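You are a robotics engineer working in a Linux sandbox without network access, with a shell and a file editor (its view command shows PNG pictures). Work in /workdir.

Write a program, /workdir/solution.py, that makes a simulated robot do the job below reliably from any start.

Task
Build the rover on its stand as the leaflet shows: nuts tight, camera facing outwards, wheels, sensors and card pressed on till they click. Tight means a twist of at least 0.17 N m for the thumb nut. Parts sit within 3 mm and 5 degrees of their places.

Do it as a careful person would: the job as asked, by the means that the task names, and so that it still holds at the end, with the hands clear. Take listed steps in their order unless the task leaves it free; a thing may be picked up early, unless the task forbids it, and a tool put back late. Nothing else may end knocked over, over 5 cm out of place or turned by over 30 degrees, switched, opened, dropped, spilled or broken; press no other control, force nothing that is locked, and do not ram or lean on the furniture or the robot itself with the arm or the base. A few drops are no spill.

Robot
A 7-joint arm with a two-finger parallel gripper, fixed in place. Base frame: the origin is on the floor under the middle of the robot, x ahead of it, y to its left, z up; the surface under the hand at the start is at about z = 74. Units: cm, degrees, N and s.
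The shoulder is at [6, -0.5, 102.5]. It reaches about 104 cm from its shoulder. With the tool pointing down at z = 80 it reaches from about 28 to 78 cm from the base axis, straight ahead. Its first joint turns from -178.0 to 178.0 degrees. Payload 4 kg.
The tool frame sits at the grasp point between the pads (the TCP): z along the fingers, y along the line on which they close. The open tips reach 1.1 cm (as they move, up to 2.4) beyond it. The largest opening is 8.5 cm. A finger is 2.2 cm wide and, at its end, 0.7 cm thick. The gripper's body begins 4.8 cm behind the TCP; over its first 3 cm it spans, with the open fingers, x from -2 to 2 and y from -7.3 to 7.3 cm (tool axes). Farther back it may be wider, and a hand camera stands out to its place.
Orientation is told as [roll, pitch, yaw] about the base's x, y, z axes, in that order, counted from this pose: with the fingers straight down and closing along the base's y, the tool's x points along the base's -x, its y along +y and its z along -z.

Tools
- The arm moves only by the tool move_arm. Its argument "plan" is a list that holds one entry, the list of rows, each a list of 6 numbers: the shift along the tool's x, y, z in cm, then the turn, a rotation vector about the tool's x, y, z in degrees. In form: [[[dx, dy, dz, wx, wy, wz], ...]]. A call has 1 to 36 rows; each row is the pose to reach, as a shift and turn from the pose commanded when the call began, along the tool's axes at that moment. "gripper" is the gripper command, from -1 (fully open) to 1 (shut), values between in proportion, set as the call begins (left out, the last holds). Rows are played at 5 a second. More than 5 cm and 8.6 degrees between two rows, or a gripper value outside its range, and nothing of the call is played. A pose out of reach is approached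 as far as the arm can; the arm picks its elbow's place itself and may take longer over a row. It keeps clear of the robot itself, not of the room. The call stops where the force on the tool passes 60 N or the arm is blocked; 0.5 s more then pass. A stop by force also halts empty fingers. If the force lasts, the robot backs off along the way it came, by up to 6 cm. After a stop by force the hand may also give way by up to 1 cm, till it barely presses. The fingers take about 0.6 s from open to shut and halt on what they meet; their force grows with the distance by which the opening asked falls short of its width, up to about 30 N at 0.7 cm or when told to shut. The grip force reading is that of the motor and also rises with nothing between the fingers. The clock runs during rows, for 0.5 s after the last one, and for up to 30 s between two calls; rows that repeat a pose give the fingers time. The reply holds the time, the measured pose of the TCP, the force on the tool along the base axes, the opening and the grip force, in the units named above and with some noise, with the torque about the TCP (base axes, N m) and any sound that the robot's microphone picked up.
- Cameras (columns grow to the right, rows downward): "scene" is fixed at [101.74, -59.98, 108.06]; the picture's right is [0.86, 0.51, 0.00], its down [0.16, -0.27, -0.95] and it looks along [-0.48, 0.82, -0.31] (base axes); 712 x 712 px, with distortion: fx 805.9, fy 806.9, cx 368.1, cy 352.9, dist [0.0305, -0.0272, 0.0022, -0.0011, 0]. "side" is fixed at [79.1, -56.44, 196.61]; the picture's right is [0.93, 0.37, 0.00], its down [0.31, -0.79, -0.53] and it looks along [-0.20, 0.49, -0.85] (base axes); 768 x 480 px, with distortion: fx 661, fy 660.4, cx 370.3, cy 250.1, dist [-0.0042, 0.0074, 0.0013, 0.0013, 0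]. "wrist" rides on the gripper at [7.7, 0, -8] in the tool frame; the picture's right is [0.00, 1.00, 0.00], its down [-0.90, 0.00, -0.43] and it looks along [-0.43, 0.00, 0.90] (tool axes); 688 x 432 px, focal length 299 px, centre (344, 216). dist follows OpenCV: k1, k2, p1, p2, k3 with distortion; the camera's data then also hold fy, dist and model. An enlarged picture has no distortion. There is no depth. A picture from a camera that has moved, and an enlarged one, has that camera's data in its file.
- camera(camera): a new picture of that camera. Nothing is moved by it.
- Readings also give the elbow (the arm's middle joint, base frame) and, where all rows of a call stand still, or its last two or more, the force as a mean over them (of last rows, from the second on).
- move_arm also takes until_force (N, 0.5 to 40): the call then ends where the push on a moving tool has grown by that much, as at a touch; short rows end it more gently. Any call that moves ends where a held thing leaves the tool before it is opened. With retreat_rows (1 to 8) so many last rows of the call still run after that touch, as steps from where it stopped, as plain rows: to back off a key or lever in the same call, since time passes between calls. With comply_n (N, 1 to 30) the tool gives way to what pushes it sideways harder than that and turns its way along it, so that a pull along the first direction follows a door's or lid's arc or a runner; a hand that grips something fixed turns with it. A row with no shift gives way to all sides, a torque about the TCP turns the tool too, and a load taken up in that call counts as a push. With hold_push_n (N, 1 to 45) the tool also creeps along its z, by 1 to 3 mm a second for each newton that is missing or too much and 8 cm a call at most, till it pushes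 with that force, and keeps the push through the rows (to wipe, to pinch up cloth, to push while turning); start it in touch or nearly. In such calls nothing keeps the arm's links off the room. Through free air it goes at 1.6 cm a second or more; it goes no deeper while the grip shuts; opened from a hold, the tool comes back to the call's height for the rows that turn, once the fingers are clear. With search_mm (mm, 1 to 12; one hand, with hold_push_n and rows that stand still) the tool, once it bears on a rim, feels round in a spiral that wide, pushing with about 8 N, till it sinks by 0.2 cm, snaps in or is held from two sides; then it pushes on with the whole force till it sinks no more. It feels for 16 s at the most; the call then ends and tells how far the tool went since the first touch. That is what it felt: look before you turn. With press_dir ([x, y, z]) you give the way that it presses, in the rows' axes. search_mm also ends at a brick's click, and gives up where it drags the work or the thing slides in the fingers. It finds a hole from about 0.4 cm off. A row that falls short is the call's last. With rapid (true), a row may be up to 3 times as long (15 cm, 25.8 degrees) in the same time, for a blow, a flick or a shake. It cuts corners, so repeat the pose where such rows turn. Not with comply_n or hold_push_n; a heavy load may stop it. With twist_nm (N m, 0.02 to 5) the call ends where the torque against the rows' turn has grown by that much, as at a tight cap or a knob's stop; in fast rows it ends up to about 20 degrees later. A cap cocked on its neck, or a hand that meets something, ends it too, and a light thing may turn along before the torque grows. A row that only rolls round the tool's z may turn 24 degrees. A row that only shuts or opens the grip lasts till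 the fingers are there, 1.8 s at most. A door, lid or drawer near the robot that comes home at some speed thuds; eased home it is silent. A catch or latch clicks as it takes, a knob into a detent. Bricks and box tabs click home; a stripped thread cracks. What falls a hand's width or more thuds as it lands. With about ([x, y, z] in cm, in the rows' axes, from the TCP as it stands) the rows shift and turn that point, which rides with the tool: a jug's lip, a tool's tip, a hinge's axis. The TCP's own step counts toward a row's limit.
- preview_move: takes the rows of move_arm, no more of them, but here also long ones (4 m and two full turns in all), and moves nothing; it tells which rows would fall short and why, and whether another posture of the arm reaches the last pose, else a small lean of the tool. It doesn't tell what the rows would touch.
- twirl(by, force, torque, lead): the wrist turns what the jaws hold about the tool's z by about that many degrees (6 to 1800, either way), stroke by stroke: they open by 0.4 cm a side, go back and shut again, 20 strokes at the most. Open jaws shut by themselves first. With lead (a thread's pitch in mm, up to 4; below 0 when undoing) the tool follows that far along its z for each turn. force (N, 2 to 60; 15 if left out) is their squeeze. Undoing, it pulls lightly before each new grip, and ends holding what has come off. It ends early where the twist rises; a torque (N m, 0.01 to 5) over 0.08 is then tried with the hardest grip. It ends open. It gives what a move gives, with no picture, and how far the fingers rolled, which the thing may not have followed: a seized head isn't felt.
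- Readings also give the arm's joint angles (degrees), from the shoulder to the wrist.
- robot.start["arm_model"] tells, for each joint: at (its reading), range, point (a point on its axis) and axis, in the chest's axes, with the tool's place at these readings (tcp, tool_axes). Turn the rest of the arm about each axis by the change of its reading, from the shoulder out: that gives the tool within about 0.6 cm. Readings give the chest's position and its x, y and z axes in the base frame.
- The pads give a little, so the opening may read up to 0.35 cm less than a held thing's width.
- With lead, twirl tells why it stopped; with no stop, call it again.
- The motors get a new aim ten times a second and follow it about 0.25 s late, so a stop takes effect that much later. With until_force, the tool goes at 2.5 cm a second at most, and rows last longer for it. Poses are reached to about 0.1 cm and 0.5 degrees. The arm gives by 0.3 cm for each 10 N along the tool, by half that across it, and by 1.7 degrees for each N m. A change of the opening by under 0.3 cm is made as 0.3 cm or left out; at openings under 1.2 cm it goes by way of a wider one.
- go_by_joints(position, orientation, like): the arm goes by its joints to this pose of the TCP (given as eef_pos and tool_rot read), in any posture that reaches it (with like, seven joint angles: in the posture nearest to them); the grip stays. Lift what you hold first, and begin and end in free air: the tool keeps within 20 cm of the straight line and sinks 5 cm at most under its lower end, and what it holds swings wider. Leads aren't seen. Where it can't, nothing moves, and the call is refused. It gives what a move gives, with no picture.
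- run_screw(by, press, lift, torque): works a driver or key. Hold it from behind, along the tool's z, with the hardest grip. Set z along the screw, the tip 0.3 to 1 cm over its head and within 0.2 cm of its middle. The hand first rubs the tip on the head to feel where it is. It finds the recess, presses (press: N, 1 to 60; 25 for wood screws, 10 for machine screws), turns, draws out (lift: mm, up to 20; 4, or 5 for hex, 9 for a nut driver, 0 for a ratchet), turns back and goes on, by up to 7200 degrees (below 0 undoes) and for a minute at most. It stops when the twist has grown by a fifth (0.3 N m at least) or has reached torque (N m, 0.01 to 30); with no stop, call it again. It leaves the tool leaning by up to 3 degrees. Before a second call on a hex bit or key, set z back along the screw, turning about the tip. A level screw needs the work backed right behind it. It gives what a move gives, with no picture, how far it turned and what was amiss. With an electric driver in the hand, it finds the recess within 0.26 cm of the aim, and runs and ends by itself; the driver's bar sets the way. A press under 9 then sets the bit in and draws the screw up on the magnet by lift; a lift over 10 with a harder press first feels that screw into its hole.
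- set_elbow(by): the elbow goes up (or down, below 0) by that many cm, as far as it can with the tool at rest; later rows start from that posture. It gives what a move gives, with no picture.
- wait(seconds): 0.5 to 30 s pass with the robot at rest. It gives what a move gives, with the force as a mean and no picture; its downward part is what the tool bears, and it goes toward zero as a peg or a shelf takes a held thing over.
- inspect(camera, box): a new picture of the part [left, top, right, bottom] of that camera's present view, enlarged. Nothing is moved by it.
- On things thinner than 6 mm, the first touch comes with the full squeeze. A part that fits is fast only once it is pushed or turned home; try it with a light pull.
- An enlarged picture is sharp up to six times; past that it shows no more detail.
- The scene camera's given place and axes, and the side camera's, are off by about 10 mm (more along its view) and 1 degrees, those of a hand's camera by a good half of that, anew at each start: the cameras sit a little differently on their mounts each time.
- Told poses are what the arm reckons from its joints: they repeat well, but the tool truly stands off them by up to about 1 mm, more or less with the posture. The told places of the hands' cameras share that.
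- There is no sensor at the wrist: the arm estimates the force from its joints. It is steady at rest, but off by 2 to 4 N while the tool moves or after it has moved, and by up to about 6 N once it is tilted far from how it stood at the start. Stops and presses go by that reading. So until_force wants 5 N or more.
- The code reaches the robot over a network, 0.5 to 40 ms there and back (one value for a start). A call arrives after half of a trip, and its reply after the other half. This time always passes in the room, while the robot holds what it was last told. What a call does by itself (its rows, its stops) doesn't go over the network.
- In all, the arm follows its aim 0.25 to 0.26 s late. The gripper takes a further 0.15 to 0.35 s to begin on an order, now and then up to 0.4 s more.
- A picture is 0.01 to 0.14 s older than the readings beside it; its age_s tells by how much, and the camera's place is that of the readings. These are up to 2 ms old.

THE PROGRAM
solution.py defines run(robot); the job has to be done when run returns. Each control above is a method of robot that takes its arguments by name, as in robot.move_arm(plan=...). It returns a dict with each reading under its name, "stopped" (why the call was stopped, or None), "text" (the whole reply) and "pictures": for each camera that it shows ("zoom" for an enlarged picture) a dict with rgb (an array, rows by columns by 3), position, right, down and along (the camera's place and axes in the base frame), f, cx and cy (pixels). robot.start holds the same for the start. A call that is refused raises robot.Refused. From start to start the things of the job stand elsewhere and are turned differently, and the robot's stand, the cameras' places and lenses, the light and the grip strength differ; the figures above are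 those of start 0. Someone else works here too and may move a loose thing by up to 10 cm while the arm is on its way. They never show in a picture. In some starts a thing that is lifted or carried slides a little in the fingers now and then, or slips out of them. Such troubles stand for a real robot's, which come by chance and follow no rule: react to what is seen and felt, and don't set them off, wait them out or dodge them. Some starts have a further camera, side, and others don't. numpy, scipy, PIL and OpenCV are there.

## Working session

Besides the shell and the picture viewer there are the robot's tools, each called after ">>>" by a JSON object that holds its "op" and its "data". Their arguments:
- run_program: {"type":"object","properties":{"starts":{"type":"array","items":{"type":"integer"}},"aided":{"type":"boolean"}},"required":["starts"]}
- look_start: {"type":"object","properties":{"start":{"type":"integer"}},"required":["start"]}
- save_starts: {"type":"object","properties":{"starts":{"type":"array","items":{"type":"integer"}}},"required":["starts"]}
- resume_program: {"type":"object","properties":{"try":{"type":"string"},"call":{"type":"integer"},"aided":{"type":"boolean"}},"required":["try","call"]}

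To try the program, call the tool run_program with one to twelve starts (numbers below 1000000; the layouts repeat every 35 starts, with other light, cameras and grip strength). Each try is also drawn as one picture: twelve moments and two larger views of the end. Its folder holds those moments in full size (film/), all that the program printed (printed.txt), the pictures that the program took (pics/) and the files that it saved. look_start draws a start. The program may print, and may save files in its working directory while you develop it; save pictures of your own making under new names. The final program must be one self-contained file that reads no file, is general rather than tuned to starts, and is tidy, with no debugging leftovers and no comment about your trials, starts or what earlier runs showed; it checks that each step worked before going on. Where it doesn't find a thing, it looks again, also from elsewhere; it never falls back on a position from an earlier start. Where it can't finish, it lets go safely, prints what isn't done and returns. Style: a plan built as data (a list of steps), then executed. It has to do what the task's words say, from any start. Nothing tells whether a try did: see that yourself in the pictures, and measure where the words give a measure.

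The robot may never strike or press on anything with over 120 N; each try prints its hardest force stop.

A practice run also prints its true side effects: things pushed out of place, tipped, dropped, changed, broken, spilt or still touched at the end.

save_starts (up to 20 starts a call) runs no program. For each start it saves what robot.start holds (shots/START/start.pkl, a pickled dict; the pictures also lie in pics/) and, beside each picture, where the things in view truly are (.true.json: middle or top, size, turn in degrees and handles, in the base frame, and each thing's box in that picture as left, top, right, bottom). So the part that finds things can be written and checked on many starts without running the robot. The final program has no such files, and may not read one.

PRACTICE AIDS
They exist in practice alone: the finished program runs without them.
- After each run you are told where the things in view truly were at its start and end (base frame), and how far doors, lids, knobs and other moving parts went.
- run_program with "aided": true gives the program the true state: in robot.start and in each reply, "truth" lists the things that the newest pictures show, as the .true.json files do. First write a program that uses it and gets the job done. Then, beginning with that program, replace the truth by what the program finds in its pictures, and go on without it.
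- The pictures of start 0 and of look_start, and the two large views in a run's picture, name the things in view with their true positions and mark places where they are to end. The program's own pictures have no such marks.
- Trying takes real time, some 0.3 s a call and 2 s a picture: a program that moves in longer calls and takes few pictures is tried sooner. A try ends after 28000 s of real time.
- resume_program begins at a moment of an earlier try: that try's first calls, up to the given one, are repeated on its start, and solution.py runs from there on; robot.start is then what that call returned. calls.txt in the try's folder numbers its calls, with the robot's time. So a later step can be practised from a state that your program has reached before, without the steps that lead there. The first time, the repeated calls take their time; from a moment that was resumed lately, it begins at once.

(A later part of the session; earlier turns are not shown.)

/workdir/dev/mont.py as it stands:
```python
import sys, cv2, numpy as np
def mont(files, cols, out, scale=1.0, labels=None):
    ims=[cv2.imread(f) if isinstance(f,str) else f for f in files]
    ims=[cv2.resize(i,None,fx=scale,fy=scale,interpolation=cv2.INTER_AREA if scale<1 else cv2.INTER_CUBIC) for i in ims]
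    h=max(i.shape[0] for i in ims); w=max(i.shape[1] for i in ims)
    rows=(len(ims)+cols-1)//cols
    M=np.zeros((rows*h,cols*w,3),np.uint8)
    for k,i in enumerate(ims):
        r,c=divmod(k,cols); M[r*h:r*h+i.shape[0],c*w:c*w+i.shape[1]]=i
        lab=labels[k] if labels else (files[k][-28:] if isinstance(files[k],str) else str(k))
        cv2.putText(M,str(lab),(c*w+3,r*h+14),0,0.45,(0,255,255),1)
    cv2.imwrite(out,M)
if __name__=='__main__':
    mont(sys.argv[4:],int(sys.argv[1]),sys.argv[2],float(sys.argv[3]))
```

>>> {"op": "run_program", "data": {"starts": [70,72,74,75,87,99,42,43,44,45,46,47]}}

```text
start 70: the program ran to its end; ended at 1629 s after 792 calls; force stops 0; side effects: none; picture: runs/022_start70/film.png
truly, at the start (base frame, cm): rover chassis middle [31.7, 33.5, 77.2], turned -69.0 degrees; gear motor middle [44.4, 9.6, 75.1], turned -52.0 degrees; gear motor middle [65.1, -4.5, 75.1], turned -32.0 degrees; gear motor middle [51.0, 3.1, 75.1], turned -41.0 degrees; gear motor middle [65.9, 9.4, 75.1], turned -65.0 degrees; battery pack middle [14.5, 30.8, 75.1], turned 135.0 degrees; motor clamp middle [56.1, 37.2, 74.6], turned -163.0 degrees; deck spacer middle [60.4, 5.3, 74.9], turned -71.0 degrees; motor clamp middle [44.0, 45.9, 74.6], turned 19.0 degrees; deck spacer middle [71.3, -21.7, 74.9], turned -93.0 degrees; rover deck middle [22.9, 55.8, 74.8], turned 170.0 degrees; rover wheel middle [60.3, 17.8, 74.9], turned -136.0 degrees; rover wheel middle [72.1, -0.6, 74.9], turned -45.0 degrees; rover wheel middle [87.1, 1.8, 74.9], turned -168.0 degrees; rover wheel middle [83.9, -10.7, 74.9], turned 77.0 degrees; thumb nut middle [38.4, 21.7, 74.6], turned 150.0 degrees
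truly, at the end (base frame, cm): rover chassis middle [45.8, 23.3, 80.7], turned -45.0 degrees; gear motor middle [44.9, 16.8, 79.7], turned -46.0 degrees; gear motor middle [47.0, 29.3, 78.2], turned -45.0 degrees; gear motor middle [39.7, 22.0, 78.2], turned -46.0 degrees; gear motor middle [52.3, 24.1, 79.7], turned -45.0 degrees; battery pack middle [45.9, 23.0, 79.0], turned 135.0 degrees; motor clamp middle [42.1, 19.5, 80.3], turned 135.0 degrees; deck spacer middle [41.9, 19.7, 81.7], turned -38.0 degrees; motor clamp middle [49.5, 26.9, 80.2], turned -45.0 degrees; deck spacer middle [49.2, 27.1, 81.7], turned -3.0 degrees; rover deck middle [44.4, 22.7, 83.4], turned 135.0 degrees; rover wheel middle [46.8, 14.9, 80.3], turned 78.0 degrees; rover wheel middle [37.8, 23.8, 77.7], turned 39.0 degrees; rover wheel middle [54.1, 22.3, 80.3], turned 74.0 degrees; rover wheel middle [83.9, -10.7, 74.9], turned 77.0 degrees; thumb nut middle [41.7, 20.0, 83.6], turned 34.0 degrees
room: the motor is not where it was
motor in its pocket: the arm did not arrive: stopped in row 3: the force on the tool changed by as much as was asked; the commanded pose now lies on the row's line, as far along as the tool got
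spacer over its post: the arm did not arrive: stopped in row 10: the held thing left the tool; the commanded pose is now the measured one
deck over the posts: the arm did not arrive: stopped in row 3: the held thing left the tool; the commanded pose is now the measured one
wheel on its shaft: the arm did not arrive: None
wheel on its shaft: the wheel is not where it was
wheel on its shaft: the wheel is not where it was
wheel on its shaft: the wheel is not where it was
wheel on its shaft: the wheel is not where it was
FAILED it failed again and again

start 72: the program ran to its end; ended at 32 s after 23 calls; force stops 0; side effects: none; picture: runs/022_start72/film.png
truly, at the start (base frame, cm): rover chassis middle [38.2, 35.9, 77.2], turned -107.0 degrees; gear motor middle [54.4, 7.0, 75.1], turned -67.0 degrees; gear motor middle [63.1, 0.5, 75.1], turned -66.0 degrees; gear motor middle [62.4, 19.6, 75.1], turned -41.0 degrees; gear motor middle [62.1, 9.4, 75.1], turned -45.0 degrees; battery pack middle [21.0, 60.9, 75.1], turned -15.0 degrees; motor clamp middle [52.0, 51.7, 74.6], turned 151.0 degrees; deck spacer middle [73.1, 21.5, 74.9], turned 97.0 degrees; motor clamp middle [58.0, 40.7, 74.6], turned 6.0 degrees; deck spacer middle [78.8, 4.3, 74.9], turned -13.0 degrees; rover deck middle [32.6, 56.4, 74.8], turned -37.0 degrees; rover wheel middle [47.5, 13.4, 74.9], turned -106.0 degrees; rover wheel middle [78.1, -9.7, 74.9], turned -113.0 degrees; rover wheel middle [87.6, 0.8, 74.9], turned -157.0 degrees; rover wheel middle [86.3, 22.7, 74.9], turned -47.0 degrees; thumb nut middle [67.0, 24.8, 74.6], turned 96.0 degrees
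truly, at the end (base frame, cm): rover chassis middle [38.2, 35.9, 77.2], turned -107.0 degrees; gear motor middle [54.4, 7.0, 75.1], turned -67.0 degrees; gear motor middle [63.1, 0.5, 75.1], turned -66.0 degrees; gear motor middle [62.4, 19.6, 75.1], turned -41.0 degrees; gear motor middle [62.1, 9.4, 75.1], turned -45.0 degrees; battery pack middle [21.0, 60.9, 75.1], turned -15.0 degrees; motor clamp middle [52.0, 51.7, 74.6], turned 151.0 degrees; deck spacer middle [73.1, 21.5, 74.9], turned 97.0 degrees; motor clamp middle [58.0, 40.7, 74.6], turned 6.0 degrees; deck spacer middle [78.8, 4.3, 74.9], turned -13.0 degrees; rover deck middle [32.6, 56.4, 74.8], turned -37.0 degrees; rover wheel middle [47.5, 13.4, 74.9], turned -106.0 degrees; rover wheel middle [78.1, -9.7, 74.9], turned -113.0 degrees; rover wheel middle [87.6, 0.8, 74.9], turned -157.0 degrees; rover wheel middle [86.3, 22.7, 74.9], turned -47.0 degrees; thumb nut middle [67.0, 24.8, 74.6], turned 96.0 degrees
FAILED the stand was not found

start 74: the simulator could not run this start; take another

start 75: the program ran to its end; ended at 664 s after 377 calls; force stops 0; side effects: rv motor2 is still touched; picture: runs/022_start75/film.png
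truly, at the start (base frame, cm): rover chassis middle [26.5, 32.2, 77.2], turned 158.0 degrees; gear motor middle [39.5, 7.7, 75.1], turned -52.0 degrees; gear motor middle [50.9, 14.2, 75.1], turned -26.0 degrees; gear motor middle [55.0, 19.2, 75.1], turned -56.0 degrees; gear motor middle [61.8, 12.4, 75.1], turned -53.0 degrees; battery pack middle [8.6, 41.6, 75.1], turned 131.0 degrees; motor clamp middle [37.3, 46.6, 74.6], turned 177.0 degrees; deck spacer middle [46.6, 19.5, 74.9], turned 49.0 degrees; motor clamp middle [47.1, 52.6, 74.6], turned 134.0 degrees; deck spacer middle [69.5, 20.6, 74.9], turned -59.0 degrees; rover deck middle [27.2, 57.6, 74.8], turned 160.0 degrees; rover wheel middle [59.1, 0.7, 74.9], turned -71.0 degrees; rover wheel middle [76.2, -6.3, 74.9], turned -83.0 degrees; rover wheel middle [66.0, 27.9, 74.9], turned 143.0 degrees; rover wheel middle [78.2, 20.8, 74.9], turned 153.0 degrees; thumb nut middle [56.5, 26.6, 74.6], turned 72.0 degrees
truly, at the end (base frame, cm): rover chassis middle [42.8, 26.5, 80.7], turned 133.0 degrees; gear motor middle [41.6, 20.1, 79.5], turned -64.0 degrees; gear motor middle [36.5, 25.6, 78.8], turned -64.0 degrees; gear motor middle [49.2, 27.1, 79.9], turned 130.0 degrees; gear motor middle [61.8, 12.4, 75.1], turned -53.0 degrees; battery pack middle [42.8, 26.3, 79.0], turned 133.0 degrees; motor clamp middle [37.3, 46.6, 74.6], turned 177.0 degrees; deck spacer middle [54.1, -8.7, 74.9], turned 64.0 degrees; motor clamp middle [47.1, 52.6, 74.6], turned 134.0 degrees; deck spacer middle [69.5, 20.6, 74.9], turned -59.0 degrees; rover deck middle [27.2, 57.6, 74.8], turned 160.0 degrees; rover wheel middle [59.1, 0.7, 74.9], turned -71.0 degrees; rover wheel middle [76.2, -6.3, 74.9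], turned -83.0 degrees; rover wheel middle [66.0, 27.9, 74.9], turned 143.0 degrees; rover wheel middle [78.2, 20.8, 74.9], turned 153.0 degrees; thumb nut middle [56.5, 26.6, 74.6], turned 72.0 degrees
chassis on the stand's pins: the arm did not arrive: stopped in row 5: the held thing left the tool; the commanded pose is now the measured one
motor in its pocket: the motor does not sit in its place
motor in its pocket: the arm did not arrive: stopped in row 3: the force on the tool changed by as much as was asked; the commanded pose now lies on the row's line, as far along as the tool got
motor in its pocket: the arm did not arrive: stopped in row 4: the force on the tool changed by as much as was asked; the commanded pose now lies on the row's line, as far along as the tool got
motor in its pocket: the arm did not arrive: stopped in row 3: the force on the tool changed by as much as was asked; the commanded pose now lies on the row's line, as far along as the tool got
motor in its pocket: the arm did not arrive: stopped in row 3: the force on the tool changed by as much as was asked; the commanded pose now lies on the row's line, as far along as the tool got
motor in its pocket: the arm did not arrive: stopped in row 3: the force on the tool changed by as much as was asked; the commanded pose now lies on the row's line, as far along as the tool got
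motor in its pocket: the arm did not arrive: stopped in row 4: the force on the tool changed by as much as was asked; the commanded pose now lies on the row's line, as far along as the tool got
FAILED it failed again and again

start 87: the program ran to its end; ended at 1538 s after 782 calls; force stops 0; side effects: none; picture: runs/022_start87/film.png
truly, at the start (base frame, cm): rover chassis middle [26.6, 40.9, 77.2], turned -45.0 degrees; gear motor middle [41.8, 9.0, 75.1], turned -31.0 degrees; gear motor middle [51.4, 16.7, 75.1], turned -68.0 degrees; gear motor middle [45.0, 14.7, 75.1], turned -37.0 degrees; gear motor middle [45.1, 0.9, 75.1], turned -55.0 degrees; battery pack middle [27.6, 21.7, 75.1], turned 43.0 degrees; motor clamp middle [44.4, 44.7, 74.6], turned -154.0 degrees; deck spacer middle [51.7, -4.8, 74.9], turned 62.0 degrees; motor clamp middle [27.2, 28.8, 74.6], turned -135.0 degrees; deck spacer middle [62.6, 28.5, 74.9], turned 36.0 degrees; rover deck middle [18.1, 59.2, 74.8], turned -76.0 degrees; rover wheel middle [77.6, 14.2, 74.9], turned -82.0 degrees; rover wheel middle [72.5, -11.9, 74.9], turned 21.0 degrees; rover wheel middle [68.8, 24.3, 74.9], turned -8.0 degrees; rover wheel middle [60.0, -2.0, 74.9], turned -130.0 degrees; thumb nut middle [32.4, 16.7, 74.6], turned 34.0 degrees
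truly, at the end (base frame, cm): rover chassis middle [39.5, 29.6, 80.2], turned -46.0 degrees; gear motor middle [33.1, 28.6, 78.5], turned 47.0 degrees; gear motor middle [45.8, 30.5, 78.5], turned -5.0 degrees; gear motor middle [38.4, 23.2, 78.5], turned 38.0 degrees; gear motor middle [40.6, 35.9, 78.5], turned 11.0 degrees; battery pack middle [39.5, 29.5, 78.5], turned -46.0 degrees; motor clamp middle [35.8, 25.9, 79.8], turned 134.0 degrees; deck spacer middle [43.2, 33.2, 81.3], turned 109.0 degrees; motor clamp middle [43.2, 33.2, 79.8], turned -46.0 degrees; deck spacer middle [35.8, 25.9, 81.2], turned 94.0 degrees; rover deck middle [40.5, 30.5, 83.0], turned -46.0 degrees; rover wheel middle [77.6, 14.2, 74.9], turned -82.0 degrees; rover wheel middle [72.5, -11.9, 74.9], turned 21.0 degrees; rover wheel middle [68.8, 24.3, 74.9], turned -8.0 degrees; rover wheel middle [60.0, -2.0, 74.9], turned -130.0 degrees; thumb nut middle [43.2, 33.2, 83.2], turned 110.0 degrees
motor in its pocket: the arm did not arrive: stopped in row 3: the force on the tool changed by as much as was asked; the commanded pose now lies on the row's line, as far along as the tool got
motor in its pocket: the arm did not arrive: stopped in row 3: the force on the tool changed by as much as was asked; the commanded pose now lies on the row's line, as far along as the tool got
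motor in its pocket: the arm did not arrive: stopped in row 3: the force on the tool changed by as much as was asked; the commanded pose now lies on the row's line, as far along as the tool got
motor in its pocket: the arm did not arrive: stopped in row 3: the force on the tool changed by as much as was asked; the commanded pose now lies on the row's line, as far along as the tool got
motor in its pocket: the arm did not arrive: stopped in row 4: the force on the tool changed by as much as was asked; the commanded pose now lies on the row's line, as far along as the tool got
motor in its pocket: the arm did not arrive: stopped in row 3: the force on the tool changed by as much as was asked; the commanded pose now lies on the row's line, as far along as the tool got
card in its slot: the card can't be gripped where it lies
card in its slot: the card can't be gripped where it lies
card in its slot: the card can't be gripped where it lies
card in its slot: the card can't be gripped where it lies
card in its slot: the card can't be gripped where it lies
FAILED it failed again and again

start 99: the program ran to its end; ended at 1173 s after 722 calls; force stops 0; side effects: none; picture: runs/022_start99/film.png
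truly, at the start (base frame, cm): rover chassis middle [30.9, 41.1, 77.2], turned -136.0 degrees; gear motor middle [41.5, 21.2, 75.1], turned -51.0 degrees; gear motor middle [53.0, 27.8, 75.1], turned -36.0 degrees; gear motor middle [53.4, 20.4, 75.1], turned -57.0 degrees; gear motor middle [48.9, 15.9, 75.1], turned -56.0 degrees; battery pack middle [9.7, 62.0, 75.1], turned 48.0 degrees; motor clamp middle [45.2, 65.7, 74.6], turned 178.0 degrees; deck spacer middle [84.5, 20.9, 74.9], turned -24.0 degrees; motor clamp middle [11.8, 46.9, 74.6], turned 151.0 degrees; deck spacer middle [71.6, 47.4, 74.9], turned -170.0 degrees; rover deck middle [23.3, 58.7, 74.8], turned -35.0 degrees; rover wheel middle [63.3, 25.9, 74.9], turned -21.0 degrees; rover wheel middle [62.1, 3.9, 74.9], turned -53.0 degrees; rover wheel middle [75.8, -8.5, 74.9], turned -26.0 degrees; rover wheel middle [85.7, 3.6, 74.9], turned -85.0 degrees; thumb nut middle [43.0, 48.2, 74.6], turned 30.0 degrees
truly, at the end (base frame, cm): rover chassis middle [39.5, 39.9, 79.2], turned 168.0 degrees; gear motor middle [41.5, 21.2, 75.1], turned -51.0 degrees; gear motor middle [53.0, 27.8, 75.1], turned -36.0 degrees; gear motor middle [53.4, 20.4, 75.1], turned -57.0 degrees; gear motor middle [48.9, 15.9, 75.1], turned -56.0 degrees; battery pack middle [9.7, 62.0, 75.1], turned 48.0 degrees; motor clamp middle [45.2, 65.7, 74.6], turned 178.0 degrees; deck spacer middle [84.5, 20.9, 74.9], turned -24.0 degrees; motor clamp middle [11.8, 46.9, 74.6], turned 151.0 degrees; deck spacer middle [71.6, 47.4, 74.9], turned -170.0 degrees; rover deck middle [23.3, 58.7, 74.8], turned -35.0 degrees; rover wheel middle [63.3, 25.9, 74.9], turned -21.0 degrees; rover wheel middle [62.1, 3.9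, 74.9], turned -53.0 degrees; rover wheel middle [75.8, -8.5, 74.9], turned -26.0 degrees; rover wheel middle [85.7, 3.6, 74.9], turned -85.0 degrees; thumb nut middle [43.0, 48.2, 74.6], turned 30.0 degrees
chassis on the stand's pins: the arm did not arrive: stopped in row 11: the held thing left the tool; the commanded pose is now the measured one
chassis on the stand's pins: the chassis could not be taken up
chassis on the stand's pins: the chassis could not be taken up
chassis on the stand's pins: the chassis could not be taken up
chassis on the stand's pins: the chassis could not be taken up
FAILED it failed again and again

start 42: the program did not end by itself; ended at 60 s after 36 calls; force stops 0; side effects: none; picture: runs/022_start42/film.png
truly, at the start (base frame, cm): rover chassis middle [30.5, 55.9, 77.2], turned -68.0 degrees; gear motor middle [52.9, 36.3, 75.1], turned -63.0 degrees; gear motor middle [49.9, 19.2, 75.1], turned -27.0 degrees; gear motor middle [48.8, 27.6, 75.1], turned -42.0 degrees; gear motor middle [59.7, 27.0, 75.1], turned -30.0 degrees; battery pack middle [39.2, 70.0, 75.1], turned 96.0 degrees; motor clamp middle [63.7, 48.1, 74.6], turned 10.0 degrees; deck spacer middle [64.5, 36.1, 74.9], turned -171.0 degrees; motor clamp middle [39.1, 44.6, 74.6], turned -136.0 degrees; deck spacer middle [68.5, 9.3, 74.9], turned -20.0 degrees; rover deck middle [16.2, 76.5, 74.8], turned 84.0 degrees; rover wheel middle [67.4, 23.6, 74.9], turned -123.0 degrees; rover wheel middle [60.1, 7.1, 74.9], turned 125.0 degrees; rover wheel middle [77.4, 36.3, 74.9], turned 81.0 degrees; rover wheel middle [76.9, 0.7, 74.9], turned 133.0 degrees; thumb nut middle [36.0, 32.1, 74.6], turned -177.0 degrees
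truly, at the end (base frame, cm): rover chassis middle [30.5, 55.9, 77.2], turned -68.0 degrees; gear motor middle [52.9, 36.3, 75.1], turned -63.0 degrees; gear motor middle [49.9, 19.2, 75.1], turned -27.0 degrees; gear motor middle [48.8, 27.6, 75.1], turned -42.0 degrees; gear motor middle [59.7, 27.0, 75.1], turned -30.0 degrees; battery pack middle [39.2, 70.0, 75.1], turned 96.0 degrees; motor clamp middle [63.7, 48.1, 74.6], turned 10.0 degrees; deck spacer middle [64.5, 36.1, 74.9], turned -171.0 degrees; motor clamp middle [39.1, 44.6, 74.6], turned -136.0 degrees; deck spacer middle [68.5, 9.3, 74.9], turned -20.0 degrees; rover deck middle [16.2, 76.5, 74.8], turned 84.0 degrees; rover wheel middle [67.4, 23.6, 74.9], turned -123.0 degrees; rover wheel middle [60.1, 7.1, 74.9], turned 125.0 degrees; rover wheel middle [77.4, 36.3, 74.9], turned 81.0 degrees; rover wheel middle [76.9, 0.7, 74.9], turned 133.0 degrees; thumb nut middle [36.0, 32.1, 74.6], turned -177.0 degrees

start 43: the simulator could not run this start; take another

start 44: the simulator could not run this start; take another

start 45: the program did not end by itself; ended at 97 s after 33 calls; force stops 0; side effects: none; picture: runs/022_start45/film.png
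truly, at the start (base frame, cm): rover chassis middle [34.9, 33.4, 77.2], turned -136.0 degrees; gear motor middle [55.3, 10.0, 75.1], turned -30.0 degrees; gear motor middle [59.1, 2.8, 75.1], turned -54.0 degrees; gear motor middle [59.1, 12.7, 75.1], turned -45.0 degrees; gear motor middle [63.9, 6.1, 75.1], turned -22.0 degrees; battery pack middle [40.5, 42.2, 75.1], turned 116.0 degrees; motor clamp middle [50.9, 59.8, 74.6], turned 106.0 degrees; deck spacer middle [71.7, 21.6, 74.9], turned -28.0 degrees; motor clamp middle [46.4, 48.5, 74.6], turned -31.0 degrees; deck spacer middle [52.5, 6.2, 74.9], turned 133.0 degrees; rover deck middle [20.1, 52.7, 74.8], turned -105.0 degrees; rover wheel middle [77.3, 5.5, 74.9], turned -71.0 degrees; rover wheel middle [72.0, -8.9, 74.9], turned 173.0 degrees; rover wheel middle [66.4, 34.2, 74.9], turned 15.0 degrees; rover wheel middle [65.7, 15.9, 74.9], turned 37.0 degrees; thumb nut middle [60.1, 26.7, 74.6], turned 61.0 degrees
truly, at the end (base frame, cm): rover chassis middle [34.9, 33.4, 77.2], turned -136.0 degrees; gear motor middle [55.3, 10.0, 75.1], turned -30.0 degrees; gear motor middle [59.1, 2.8, 75.1], turned -54.0 degrees; gear motor middle [59.1, 12.7, 75.1], turned -45.0 degrees; gear motor middle [63.9, 6.1, 75.1], turned -22.0 degrees; battery pack middle [40.5, 42.2, 75.1], turned 116.0 degrees; motor clamp middle [50.9, 59.8, 74.6], turned 106.0 degrees; deck spacer middle [71.7, 21.6, 74.9], turned -28.0 degrees; motor clamp middle [46.4, 48.5, 74.6], turned -31.0 degrees; deck spacer middle [52.5, 6.2, 74.9], turned 133.0 degrees; rover deck middle [20.1, 52.7, 74.8], turned -105.0 degrees; rover wheel middle [77.3, 5.5, 74.9], turned -71.0 degrees; rover wheel middle [72.0, -8.9, 74.9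], turned 173.0 degrees; rover wheel middle [66.4, 34.2, 74.9], turned 15.0 degrees; rover wheel middle [65.7, 15.9, 74.9], turned 37.0 degrees; thumb nut middle [60.1, 26.7, 74.6], turned 61.0 degrees

start 46: the program crashed; ended at 0 s after 1 calls; force stops 0; side effects: none; picture: runs/022_start46/film.png
truly, at the start (base frame, cm): rover chassis middle [29.3, 36.5, 77.2], turned -40.0 degrees; gear motor middle [61.5, 11.3, 75.1], turned -40.0 degrees; gear motor middle [51.0, 4.9, 75.1], turned -9.0 degrees; gear motor middle [52.2, 12.1, 75.1], turned -45.0 degrees; gear motor middle [59.5, 5.3, 75.1], turned -51.0 degrees; battery pack middle [10.3, 44.8, 75.1], turned -44.0 degrees; motor clamp middle [45.6, 49.0, 74.6], turned 91.0 degrees; deck spacer middle [78.1, 3.6, 74.9], turned 4.0 degrees; motor clamp middle [35.7, 24.9, 74.6], turned -85.0 degrees; deck spacer middle [61.7, 25.7, 74.9], turned 17.0 degrees; rover deck middle [30.8, 63.4, 74.8], turned 80.0 degrees; rover wheel middle [73.9, -3.1, 74.9], turned -162.0 degrees; rover wheel middle [71.1, -13.4, 74.9], turned 72.0 degrees; rover wheel middle [58.0, 36.2, 74.9], turned 130.0 degrees; rover wheel middle [53.0, 21.6, 74.9], turned 53.0 degrees; thumb nut middle [69.7, 31.5, 74.6], turned -16.0 degrees
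truly, at the end (base frame, cm): rover chassis middle [29.3, 36.5, 77.2], turned -40.0 degrees; gear motor middle [61.5, 11.3, 75.1], turned -40.0 degrees; gear motor middle [51.0, 4.9, 75.1], turned -9.0 degrees; gear motor middle [52.2, 12.1, 75.1], turned -45.0 degrees; gear motor middle [59.5, 5.3, 75.1], turned -51.0 degrees; battery pack middle [10.3, 44.8, 75.1], turned -44.0 degrees; motor clamp middle [45.6, 49.0, 74.6], turned 91.0 degrees; deck spacer middle [78.1, 3.6, 74.9], turned 4.0 degrees; motor clamp middle [35.7, 24.9, 74.6], turned -85.0 degrees; deck spacer middle [61.7, 25.7, 74.9], turned 17.0 degrees; rover deck middle [30.8, 63.4, 74.8], turned 80.0 degrees; rover wheel middle [73.9, -3.1, 74.9], turned -162.0 degrees; rover wheel middle [71.1, -13.4, 74.9], turned 72.0 degrees; rover wheel middle [58.0, 36.2, 74.9], turned 130.0 degrees; rover wheel middle [53.0, 21.6, 74.9], turned 53.0 degrees; thumb nut middle [69.7, 31.5, 74.6], turned -16.0 degrees
FAILED go_by_joints was refused: it found no way there; nothing moved
Traceback (most recent call last):
  File "solution.py", line 1626, in run
    dump(b)
    ~~~~^^^
  File "solution.py", line 1582, in dump
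    pickle.dump(dict(pics=PICS,fits=FITS,things=[(t.kind.name,t.pose,t.fitted) for t in b.things],level=b.level,table=b.table.corners,mount=b.arm.mount,cast=b.arm.cast,bias=b.arm.bias),open('log.pkl','wb'))
                                                                                                                      ^^^^^^^^^^^^^^^
AttributeError: 'NoneType' object has no attribute 'corners'

start 47: the program ran to its end; ended at 1567 s after 794 calls; force stops 0; side effects: none; picture: runs/022_start47/film.png
truly, at the start (base frame, cm): rover chassis middle [30.9, 30.9, 77.2], turned -54.0 degrees; gear motor middle [48.2, 12.1, 75.1], turned -62.0 degrees; gear motor middle [60.8, -3.6, 75.1], turned -57.0 degrees; gear motor middle [62.4, 16.4, 75.1], turned -31.0 degrees; gear motor middle [57.9, 12.4, 75.1], turned -68.0 degrees; battery pack middle [16.2, 37.3, 75.1], turned -41.0 degrees; motor clamp middle [49.8, 40.3, 74.6], turned 133.0 degrees; deck spacer middle [81.3, 30.1, 74.9], turned 45.0 degrees; motor clamp middle [41.3, 56.4, 74.6], turned 154.0 degrees; deck spacer middle [59.0, 27.8, 74.9], turned 22.0 degrees; rover deck middle [23.0, 52.0, 74.8], turned -156.0 degrees; rover wheel middle [71.9, -7.2, 74.9], turned -35.0 degrees; rover wheel middle [81.4, -16.0, 74.9], turned 19.0 degrees; rover wheel middle [67.6, 4.9, 74.9], turned -171.0 degrees; rover wheel middle [87.9, 12.7, 74.9], turned 99.0 degrees; thumb nut middle [40.2, 10.4, 74.6], turned -37.0 degrees
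truly, at the end (base frame, cm): rover chassis middle [50.1, 26.0, 80.2], turned -46.0 degrees; gear motor middle [48.9, 19.7, 78.5], turned 41.0 degrees; gear motor middle [51.2, 32.3, 78.5], turned 86.0 degrees; gear motor middle [56.4, 27.0, 78.5], turned 81.0 degrees; gear motor middle [43.8, 25.1, 78.5], turned 49.0 degrees; battery pack middle [50.1, 26.0, 78.5], turned -46.0 degrees; motor clamp middle [46.4, 22.4, 79.8], turned 134.0 degrees; deck spacer middle [53.8, 29.6, 81.3], turned 105.0 degrees; motor clamp middle [53.8, 29.7, 79.8], turned 134.0 degrees; deck spacer middle [46.4, 22.4, 81.3], turned -38.0 degrees; rover deck middle [49.1, 25.0, 83.0], turned 134.0 degrees; rover wheel middle [58.2, 25.0, 78.5], turned -137.0 degrees; rover wheel middle [49.3, 34.3, 78.5], turned -136.0 degrees; rover wheel middle [50.8, 17.8, 78.5], turned -136.0 degrees; rover wheel middle [41.9, 27.0, 78.5], turned -136.0 degrees; thumb nut middle [53.8, 29.6, 83.2], turned 76.0 degrees
thumb nut tight on its post: the arm did not arrive: stopped in row 3: the held thing left the tool; the commanded pose is now the measured one
ALL DONE 4291
```

```bash
cd /workdir; free -g; nproc; cat /sys/fs/cgroup/memory.max /sys/fs/cgroup/memory.peak /sys/fs/cgroup/memory.events /sys/fs/cgroup/cpu.max 2>/dev/null; ls runs/022_start42 runs/022_start43; tail -n 3 runs/022_start42/printed.txt runs/022_start45/printed.txt runs/022_start42/calls.txt runs/022_start45/calls.txt| cut -c1-200; cat runs/022_start75/log.txt | cut -c1-170 | head -70
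```

```text
               total        used        free      shared  buff/cache   available
Mem:               3           0           3           0           0           3
Swap:              0           0           0
2
runs/022_start42:
calls.txt
film
film.png
log.txt
moves.txt
pics
printed.txt
solution.py

runs/022_start43:
log.txt
moves.txt
pics
printed.txt
solution.py
==> runs/022_start42/printed.txt <==

==> runs/022_start45/printed.txt <==

==> runs/022_start42/calls.txt <==
34 57.3 s inspect
35 59.9 s move_arm
36 59.9 s inspect

==> runs/022_start45/calls.txt <==
31 92.5 s inspect
32 95.1 s move_arm
33 96.6 s inspect
  [ 1.153  0.189 -0.555  0.308  0.07  -0.337] 74.09 sta0.65 lea0.46 cha0.55 dec0.58 cla0.74 cla0.72 bat0.54 whe0.70 whe0.65 whe0.63 whe0.63 woo0.70 car0.71 mot0.44 mot0.4
  [4] take spacer p17 0.81 [ 0.   -0.01 -0.   -0.    0.    0.  ]
  [5] pick spacer p18 0.77 [ 0. -0. -0. -0.  0. -0.]
  [6] check_grasp spacer p19 0.35 [ 0.02  0.01  0.    0.01 -0.01  0.  ]
 == 0 chassis on the stand's pins 153.3
  [12] take chassis p21 0.62 [ 0.    0.01  0.   -0.    0.   -0.  ]
  [13] pick chassis p22 0.55 [ 0.02  0.    0.   -0.    0.    0.02]
chassis on the stand's pins: the arm did not arrive: stopped in row 5: the held thing left the tool; the commanded pose is now the measured one
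  [28] take chassis p25 0.62 [ 0.    0.    0.   -0.    0.   -0.04]
  [29] pick chassis p26 0.56 [ 0.01  0.01  0.   -0.    0.    0.01]
  [30] check_grasp chassis p27 0.56 [ 0.09  0.   -0.   -0.01 -0.08 -0.03]
  [31] line_up stand p28 0.70 [-0.    0.02 -0.   -0.    0.   -0.04]
    lay True short 0.07 clicks 0 t 208.6 lean 0
  [32] verify chassis p29 0.56 [-0.05 -0.06  0.   -0.    0.    0.04]
 == 1 battery in its bay 214.4
  [34] take battery p31 0.75 [ 0.   -0.01 -0.   -0.    0.   -0.12]
  [35] pick battery p32 0.69 [ 0.01  0.02  0.    0.   -0.    0.09]
  [36] check_grasp battery p33 0.63 [ 0.03  0.01  0.   -0.04  0.01  0.15]
  [37] line_up chassis p34 0.52 [ 0.09  0.07  0.01 -0.    0.   -0.01]
    lay True short 0.04 clicks 0 t 244.5 lean 0
  [38] verify battery p35 0.70 [ 0.08  0.09  0.   -0.    0.    0.09]
 == 2 motor in its pocket 249.4
  [41] take motor p37 0.63 [ 0.02 -0.02  0.   -0.    0.    0.31]
  [42] pick motor p38 0.59 [-0.01  0.01  0.    0.    0.    0.02]
  [43] check_grasp motor p39 0.62 [-0.03  0.01 -0.   -0.   -0.03 -0.63]
  [44] line_up chassis p40 0.46 [ 0.02  0.07  0.05  0.   -0.   -0.09]
    lay True short 0.21 clicks 0 t 290.0 lean 15
  [45] verify motor p41 0.67 [-0.07  0.    0.3   5.6   7.22 -0.42]
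  [46] verify motor p42 0.59 [-0.06  0.    0.3   5.65  6.15 -0.57]
  [47] verify motor p43 0.58 [-0.05 -0.01  0.3   5.31  5.8  -0.54]
motor in its pocket: the motor does not sit in its place
  [51] take motor p45 0.62 [ 0.01 -0.02  0.    0.   -0.    0.46]
  [52] pick motor p46 0.63 [-0.01  0.01  0.    0.   -0.    0.02]
  [53] check_grasp motor p47 0.61 [-0.04  0.01 -0.    0.   -0.02 -0.17]
  [54] line_up chassis p48 0.48 [-0.01  0.1   0.05  0.   -0.   -0.13]
    lay True short -0.1 clicks 0 t 344.7 lean 15
  [55] verify motor p49 0.63 [0.05 0.04 0.   0.   0.   0.28]
 == 3 motor in its pocket 349.3
  [63] take motor p51 0.64 [ 0.01 -0.01  0.    0.    0.    0.55]
  [64] pick motor p52 0.59 [-0.   -0.   -0.    0.    0.    0.02]
  [65] check_grasp motor p53 0.69 [-0.04  0.02 -0.   -0.    0.01 -0.06]
  [66] line_up chassis p54 0.51 [ 0.05  0.05  0.03 -0.   -0.    0.29]
motor in its pocket: the arm did not arrive: stopped in row 3: the force on the tool changed by as much as was asked; the commanded pose now lies on the row's line, as fa
  [67] check_grasp motor p55 0.63 [-0.02  0.   -0.   -0.    0.    0.05]
  [73] take motor p57 0.59 [ 0.03 -0.01  0.    0.    0.    0.05]
  [74] pick motor p58 0.58 [-0.   -0.01 -0.    0.    0.    0.05]
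  [75] check_grasp motor p59 0.68 [-0.05 -0.   -0.   -0.    0.   -0.24]
  [76] line_up chassis p60 0.51 [ 0.05  0.05  0.03 -0.   -0.    0.33]
    lay True short -0.11 clicks 0 t 435.6 lean 15
  [77] verify motor p61 0.60 [ 0.07  0.12 -0.   -0.    0.   -0.4 ]
 == 4 motor in its pocket 440.6
  [79] take motor p63 0.61 [ 0.01  0.02  0.   -0.   -0.    0.08]
  [80] pick motor p64 0.58 [ 0.   -0.01  0.   -0.    0.   -0.04]
  [81] check_grasp motor p65 0.64 [-0.04  0.01 -0.   -0.   -0.03  0.12]
  [82] line_up chassis p66 0.54 [-0.01  0.03  0.05 -0.    0.    0.08]
    lay False short 0.9 clicks 0 t 479.6 lean 15
  [83] check_grasp motor p67 0.67 [-0.01 -0.01 -0.12  0.05 -4.93 -0.35]
  [84] line_up chassis p68 0.47 [-0.01  0.02  0.05 -0.    0.    0.04]
motor in its pocket: the arm did not arrive: stopped in row 4: the force on the tool changed by as much as was asked; the commanded pose now lies on the row's line, as fa
  [85] check_grasp motor p69 0.67 [-0.04  0.01  0.13 -0.05  2.01  0.15]
  [87] take motor p71 0.57 [ 0.02  0.01 -0.   -0.   -0.   -0.28]
  [88] pick motor p72 0.58 [-0.   -0.01  0.   -0.    0.    0.1 ]
  [89] check_grasp motor p73 0.62 [-0.    0.02  0.    0.   -0.02  0.19]
  [90] line_up chassis p74 0.51 [-0.01  0.04  0.04 -0.    0.    0.01]
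motor in its pocket: the arm did not arrive: stopped in row 3: the force on the tool changed by as much as was asked; the commanded pose now lies on the row's line, as fa
  [91] check_grasp motor p75 0.62 [-0.01  0.01  0.    0.    0.01  0.09]
  [93] take motor p77 0.58 [ 0.02  0.02 -0.   -0.   -0.   -0.05]
  [94] pick motor p78 0.58 [ 0.01 -0.01 -0.   -0.    0.    0.14]
  [95] check_grasp motor p79 0.63 [ 0.02  0.    0.    0.   -0.01  0.03]
  [96] line_up chassis p80 0.52 [-0.01  0.03  0.05 -0.    0.    0.04]
```

```bash
cd /workdir; cat dev/mv.sh dev/fm.py dev/pm.py; bash dev/mv.sh 022_start75 278 292; echo; bash dev/mv.sh 022_start75 370 385; echo;  bash dev/mv.sh 022_start75 468 490; python dev/fm.py 022_start75 44 45 46 66 82 84
```

```text
#!/bin/bash
# mv.sh RUN FROM TO  (clock range)
awk -v a=$2 -v b=$3 '$1>=a && $1<=b' /workdir/runs/$1/moves.txt | sed "s/move_arm //; s/  */ /g; s/'//g; s/ {}\$//; s/the force on the tool changed by as much as was asked; the commanded pose now lies on the rows line, as far along as the tool got/FORCE/" | if [ -z "$4" ]; then sed 's/ j \[[^]]*\]//'; else cat; fi | cut -c1-330
import sys,glob; sys.path.insert(0,'/workdir/dev')
from mont import mont
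d=sorted(glob.glob(f'/workdir/runs/{sys.argv[1]}'))[-1]; ids=sys.argv[2:]
cols=2 if len(ids)<=4 else 3 if len(ids)<=9 else 4
mont([f'{d}/fit{int(i):03d}.jpg' for i in ids],cols,'/tmp/a.png',{2:1,3:.8,4:.62}[cols],labels=ids)
from lib import *
L=load(sys.argv[1]); ids=[int(i) for i in sys.argv[2:]]
cols=2 if len(ids)<=4 else 3 if len(ids)<=9 else 4
mont([cv2.imdecode(L['pics'][i]['png'],1)[...,::-1] for i in ids],cols,'/tmp/a.png',{2:1.25,3:.8,4:.62}[cols],labels=[f"{i} t={L['pics'][i]['clock']}" for i in ids])
279.1 enter {plan: 11, until_force: 6} err [-0.14 0.12 1.27 -0.03 -0.06 0.11] F [-0.6, -2.3, -0.1] w 2.21 26.0 {stopped: "stopped in row 6: FORCE"}
287.9 enter {plan: 2, hold_push_n: 9, search_mm: 2.5, press_dir: [-0.15, 0.0, 0.99]} err [ 0.13 -0.26 -0.93 0.19 -0.62 -0.44] F [0.8, -1.5, 1.6] w 2.21 25.8 {stopped: stopped in row 2: it sank and bears again, or is held from two sides; the commanded pose is now the measured one, the tool went since the first touch: [0.07, -0.3,
290.0 enter {plan: 10, until_force: 6} err [-0.13 0.13 1.48 0. 0. 0. ] F [0.7, -1.7, 1.7] w 2.21 26.2 {stopped: "stopped in row 3: FORCE"}
291.7 grip {plan: 3, gripper: 0.27} err [0. 0. 0.01 0. 0. 0. ] F [0.8, -2.2, 1.3] w 3.12 0.2

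372.6 travel {plan: 20} err [ 0.04 0.05 -0.04 0.15 0.07 0.18] F [2.4, 0.7, -1.4] w 2.21 25.8
374.7 travel {plan: 7} err [ 0.06 -0.01 -0.03 0.2 -0.06 -0.12] F [3.5, -0.5, -3.0] w 2.21 25.7
376.6 travel {plan: 6} err [ 0.01 0.02 -0.09 0.2 -0.06 -0.12] F [-0.1, 0.2, 0.4] w 2.21 25.8
378.8 line_up {plan: 3, until_force: 6} err [ 0.11 0.03 0.05 0.15 -0. 0.07] F [0.4, -0.9, 0.2] w 2.21 25.9 {stopped: "stopped in row 3: FORCE"}
380.3 travel {plan: 3} err [-0.02 -0.02 0.01 0.07 -0.07 -0.03] F [1.8, 0.9, -0.5] w 2.21 25.7
384.5 travel {plan: 14} err [-0. -0.04 -0.04 -0.01 0.26 -0.1 ] F [1.2, -1.8, -2.2] w 2.21 26.1

468.0 trim {plan: 2} err [-0.02 0.09 0.05 0.05 0.02 0.12] F [-1.3, -0.8, 0.0] w 2.21 25.7
469.1 trim {plan: 2} err [-0. 0.12 0.07 0.07 0.02 0.17] F [-1.3, -0.8, 0.0] w 2.21 25.5
470.2 trim {plan: 2} err [-0.03 0. 0.09 0.16 0.1 0.11] F [-1.7, 0.2, 0.3] w 2.21 25.8
471.9 trim {plan: 2} err [-0.04 0.06 0.09 0.15 0.08 0.3 ] F [-1.4, -1.6, 2.8] w 2.21 25.8
473.6 enter {plan: 11, until_force: 6} err [-0.1 0.16 1.46 -0.18 -0.06 -0.25] F [-1.5, -0.4, -0.4] w 2.21 25.6 {stopped: "stopped in row 5: FORCE"}
478.0 enter {plan: 2, hold_push_n: 9, search_mm: 2.5, press_dir: [-0.14, -0.0, 0.99]} err [-0.01 -0.35 -0.44 -1.46 0.04 -0.1 ] F [-2.7, 0.5, 3.5] w 2.21 26.2 {stopped: stopped in row 2: it sank and bears again, or is held from two sides; the commanded pose is now the measured one, the tool went since the first touch: [-0.08, -0.
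479.6 enter {plan: 10, until_force: 6} err [-0.09 0.12 1.49 0.07 -0.07 0.03] F [-0.9, -0.7, 2.8] w 2.21 26.0 {stopped: "stopped in row 4: FORCE"}
481.3 mount {plan: 5} err [ 0.03 -0.07 -0.12 0.07 0.07 -0.1 ] F [-1.3, -1.6, -2.1] w 2.21 25.7
482.5 travel {plan: 2} err [-0.07 -0.03 -0.07 0.07 0.07 -0.1 ] F [-1.5, -1.6, -1.1] w 2.21 25.8
483.6 travel {plan: 2} err [-0.03 -0.08 -0.07 -0.18 0.08 -0.29] F [0.6, -0.9, -0.9] w 2.21 26.1
485.3 travel {plan: 5} err [-0.05 -0.09 -0.16 -0.18 0.08 -0.19] F [-1.1, -1.6, -0.3] w 2.21 25.6
487.7 line_up {plan: 4, until_force: 6} err [ 0.04 -0.02 0.14 0.5 0.43 -0. ] F [-0.6, -2.1, -0.1] w 2.21 25.7 {stopped: "stopped in row 4: FORCE"}
489.6 travel {plan: 4} err [-0.02 -0.09 0. 0.42 0.29 0.03] F [-0.7, -1.2, -2.0] w 2.21 25.9
```

View /tmp/a.png

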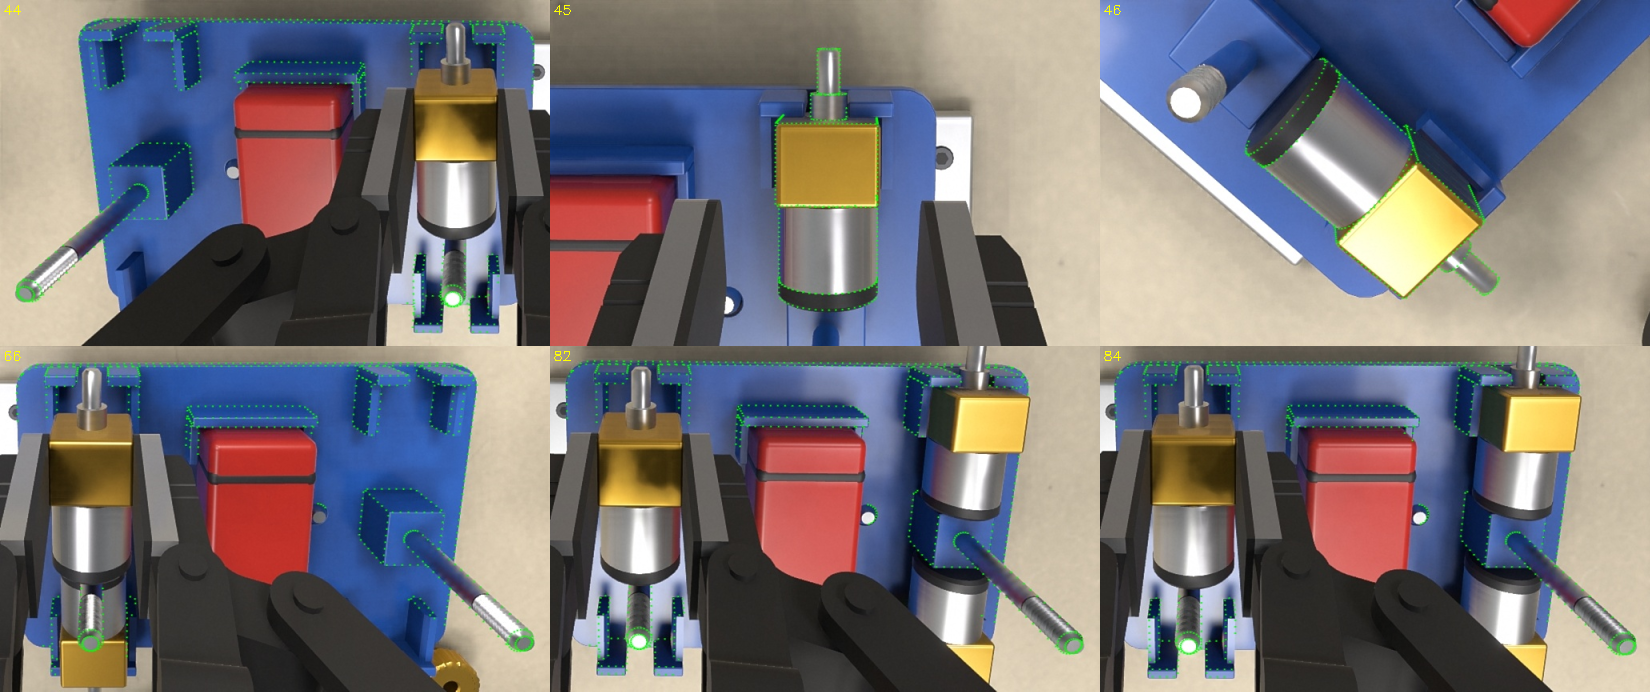

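```bash
cd /workdir; grep -n "line_up\|lay \|press \|screw\|==\|^[a-z]" runs/022_start70/log.txt | cut -c1-120 | head -60; grep "left the tool" runs/022_start*/moves.txt | cut -c1-150
```

```text
5:room: the motor is not where it was
13: == 0 chassis on the stand's pins 211.1
17:  [33] line_up stand p32 0.71 [-0.01 -0.01 -0.   -0.    0.   -0.05]
18:    lay True short 0.08 clicks 0 t 238.3 lean 0
20: == 1 battery in its bay 245.4
24:  [40] line_up chassis p38 0.54 [ 0.   -0.    0.02  0.    0.   -0.03]
25:    lay True short 0.07 clicks 0 t 269.5 lean 1
27: == 2 motor in its pocket 274.7
31:  [46] line_up chassis p44 0.51 [ 0.06 -0.    0.05  0.   -0.    0.03]
32:    lay False short 0.97 clicks 0 t 308.3 lean 15
34:  [48] line_up chassis p46 0.50 [ 0.06 -0.    0.05  0.   -0.    0.2 ]
35:motor in its pocket: the arm did not arrive: stopped in row 3: the force on the tool changed by as much as was asked;
40:  [54] line_up chassis p52 0.54 [ 0.07 -0.    0.05  0.   -0.    0.2 ]
41:    lay True short -0.0 clicks 0 t 362.9 lean 15
43: == 3 motor in its pocket 367.1
47:  [61] line_up chassis p58 0.60 [ 0.03 -0.03  0.02  0.    0.    0.03]
48:    lay True short 0.05 clicks 0 t 420.9 lean 15
50: == 4 motor in its pocket 425.2
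54:  [72] line_up chassis p64 0.57 [-0.01  0.01  0.03  0.   -0.    0.35]
55:    lay True short -0.01 clicks 0 t 459.5 lean 15
57: == 5 motor in its pocket 464.0
61:  [83] line_up chassis p70 0.50 [-0.01 -0.03  0.04 -0.    0.    0.35]
62:    lay False short 1.0 clicks 0 t 504.9 lean 15
64:  [85] line_up chassis p72 0.53 [ 0.01 -0.03  0.04 -0.    0.    0.05]
65:    lay True short -0.02 clicks 0 t 534.7 lean 15
67: == 6 clamp over its post 539.2
71:  [96] line_up chassis p78 0.54 [ 0.07  0.03  0.03 -0.   -0.    0.38]
72:    lay True short 0.07 clicks 0 t 583.7 lean 0
74: == 7 clamp over its post 588.4
78:  [104] line_up chassis p84 0.65 [ 0.03 -0.03  0.02  0.   -0.    0.27]
79:    lay True short 0.01 clicks 0 t 620.2 lean 0
81: == 8 spacer over its post 624.7
85:  [112] line_up chassis p90 0.52 [ 0.06 -0.04  0.   -0.    0.    0.2 ]
86:    lay True short -0.05 clicks 0 t 661.9 lean 0
88: == 9 spacer over its post 666.4
91:spacer over its post: the arm did not arrive: stopped in row 10: the held thing left the tool; the commanded pose is 
95:  [131] line_up chassis p100 0.51 [-0.02  0.01  0.01 -0.    0.    0.01]
96:    lay True short 0.08 clicks 0 t 723.8 lean 0
98: == 10 deck over the posts 728.9
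101:deck over the posts: the arm did not arrive: stopped in row 3: the held thing left the tool; the commanded pose is n
105:  [143] line_up chassis p110 0.68 [-0.01  0.02  0.    0.    0.   -0.05]
106:    lay True short 0.07 clicks 0 t 780.2 lean 0
108: == 11 thumb nut tight on its post 785.0
112:  [149] line_up deck p116 0.72 [-0.   -0.03  0.01 -0.    0.    0.03]
113:    screw True short -0.02 clicks 0 t 1018.9 lean 0
115: == 12 thumb nut tight on its post 1021.8
119:  [155] line_up deck p122 0.60 [0.01 0.01 0.   0.   0.   0.97]
120:    screw True short 0.01 clicks 0 t 1256.0 lean 0
122: == 13 camera in its socket, facing outwards 1259.5
126:  [164] line_up deck p128 0.74 [-0.02  0.01  0.01  0.    0.    0.66]
127:    press True short 0.08 clicks 1 t 1295.7 lean 0
129: == 14 card in its slot 1300.4
133:  [171] line_up deck p134 0.60 [-0.04 -0.06 -0.02 -0.    0.    0.32]
134:    press True short -0.06 clicks 1 t 1341.7 lean 60
136: == 15 lidar in its socket 1347.8
143:  [186] line_up deck p144 0.65 [-0.01 -0.03  0.02 -0.    0.   -0.19]
144:    press True short 0.07 clicks 1 t 1437.4 lean 45
146: == 16 wheel on its shaft 1442.3
150:  [192] line_up chassis p150 0.57 [ 0.01  0.03  0.03  0.   -0.    0.03]
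151:    press True short -0.33 clicks 1 t 1478.3 lean 45
runs/022_start47/moves.txt:1014.6 pick move_arm {'plan': 3} err [-0.01 -0.02  0.    0.05 -0.07 -0.19] F [-1.5, 1.7, -2.1] w 1.44 0.0 j [48, 53, -14, 7
runs/022_start70/moves.txt:689.0 travel move_arm {'plan': 17} err [ 13.61 -16.08  -2.49  -0.13  -0.44 -17.96] F [2.0, -2.3, 0.2] w 0.73 0.1 j [9, 47, 
runs/022_start70/moves.txt:746.3 pick move_arm {'plan': 3} err [0.02 0.01 0.11 0.33 0.14 0.15] F [0.9, -1.7, 0.6] w 1.88 0.0 j [65, 55, -17, 71, 16, 5
runs/022_start75/moves.txt:176.4 travel move_arm {'plan': 7} err [-3.41  1.95 -1.27  0.27  0.02  4.85] F [1.0, -1.8, -0.3] w 6.91 0.1 j [26, 35, -20, 
runs/022_start99/moves.txt:82.5 travel move_arm {'plan': 13} err [-2.65  1.11 -0.05  0.31  0.01 15.11] F [-1.6, 0.3, 2.6] w 6.91 0.0 j [35, 46, -17, 8
```

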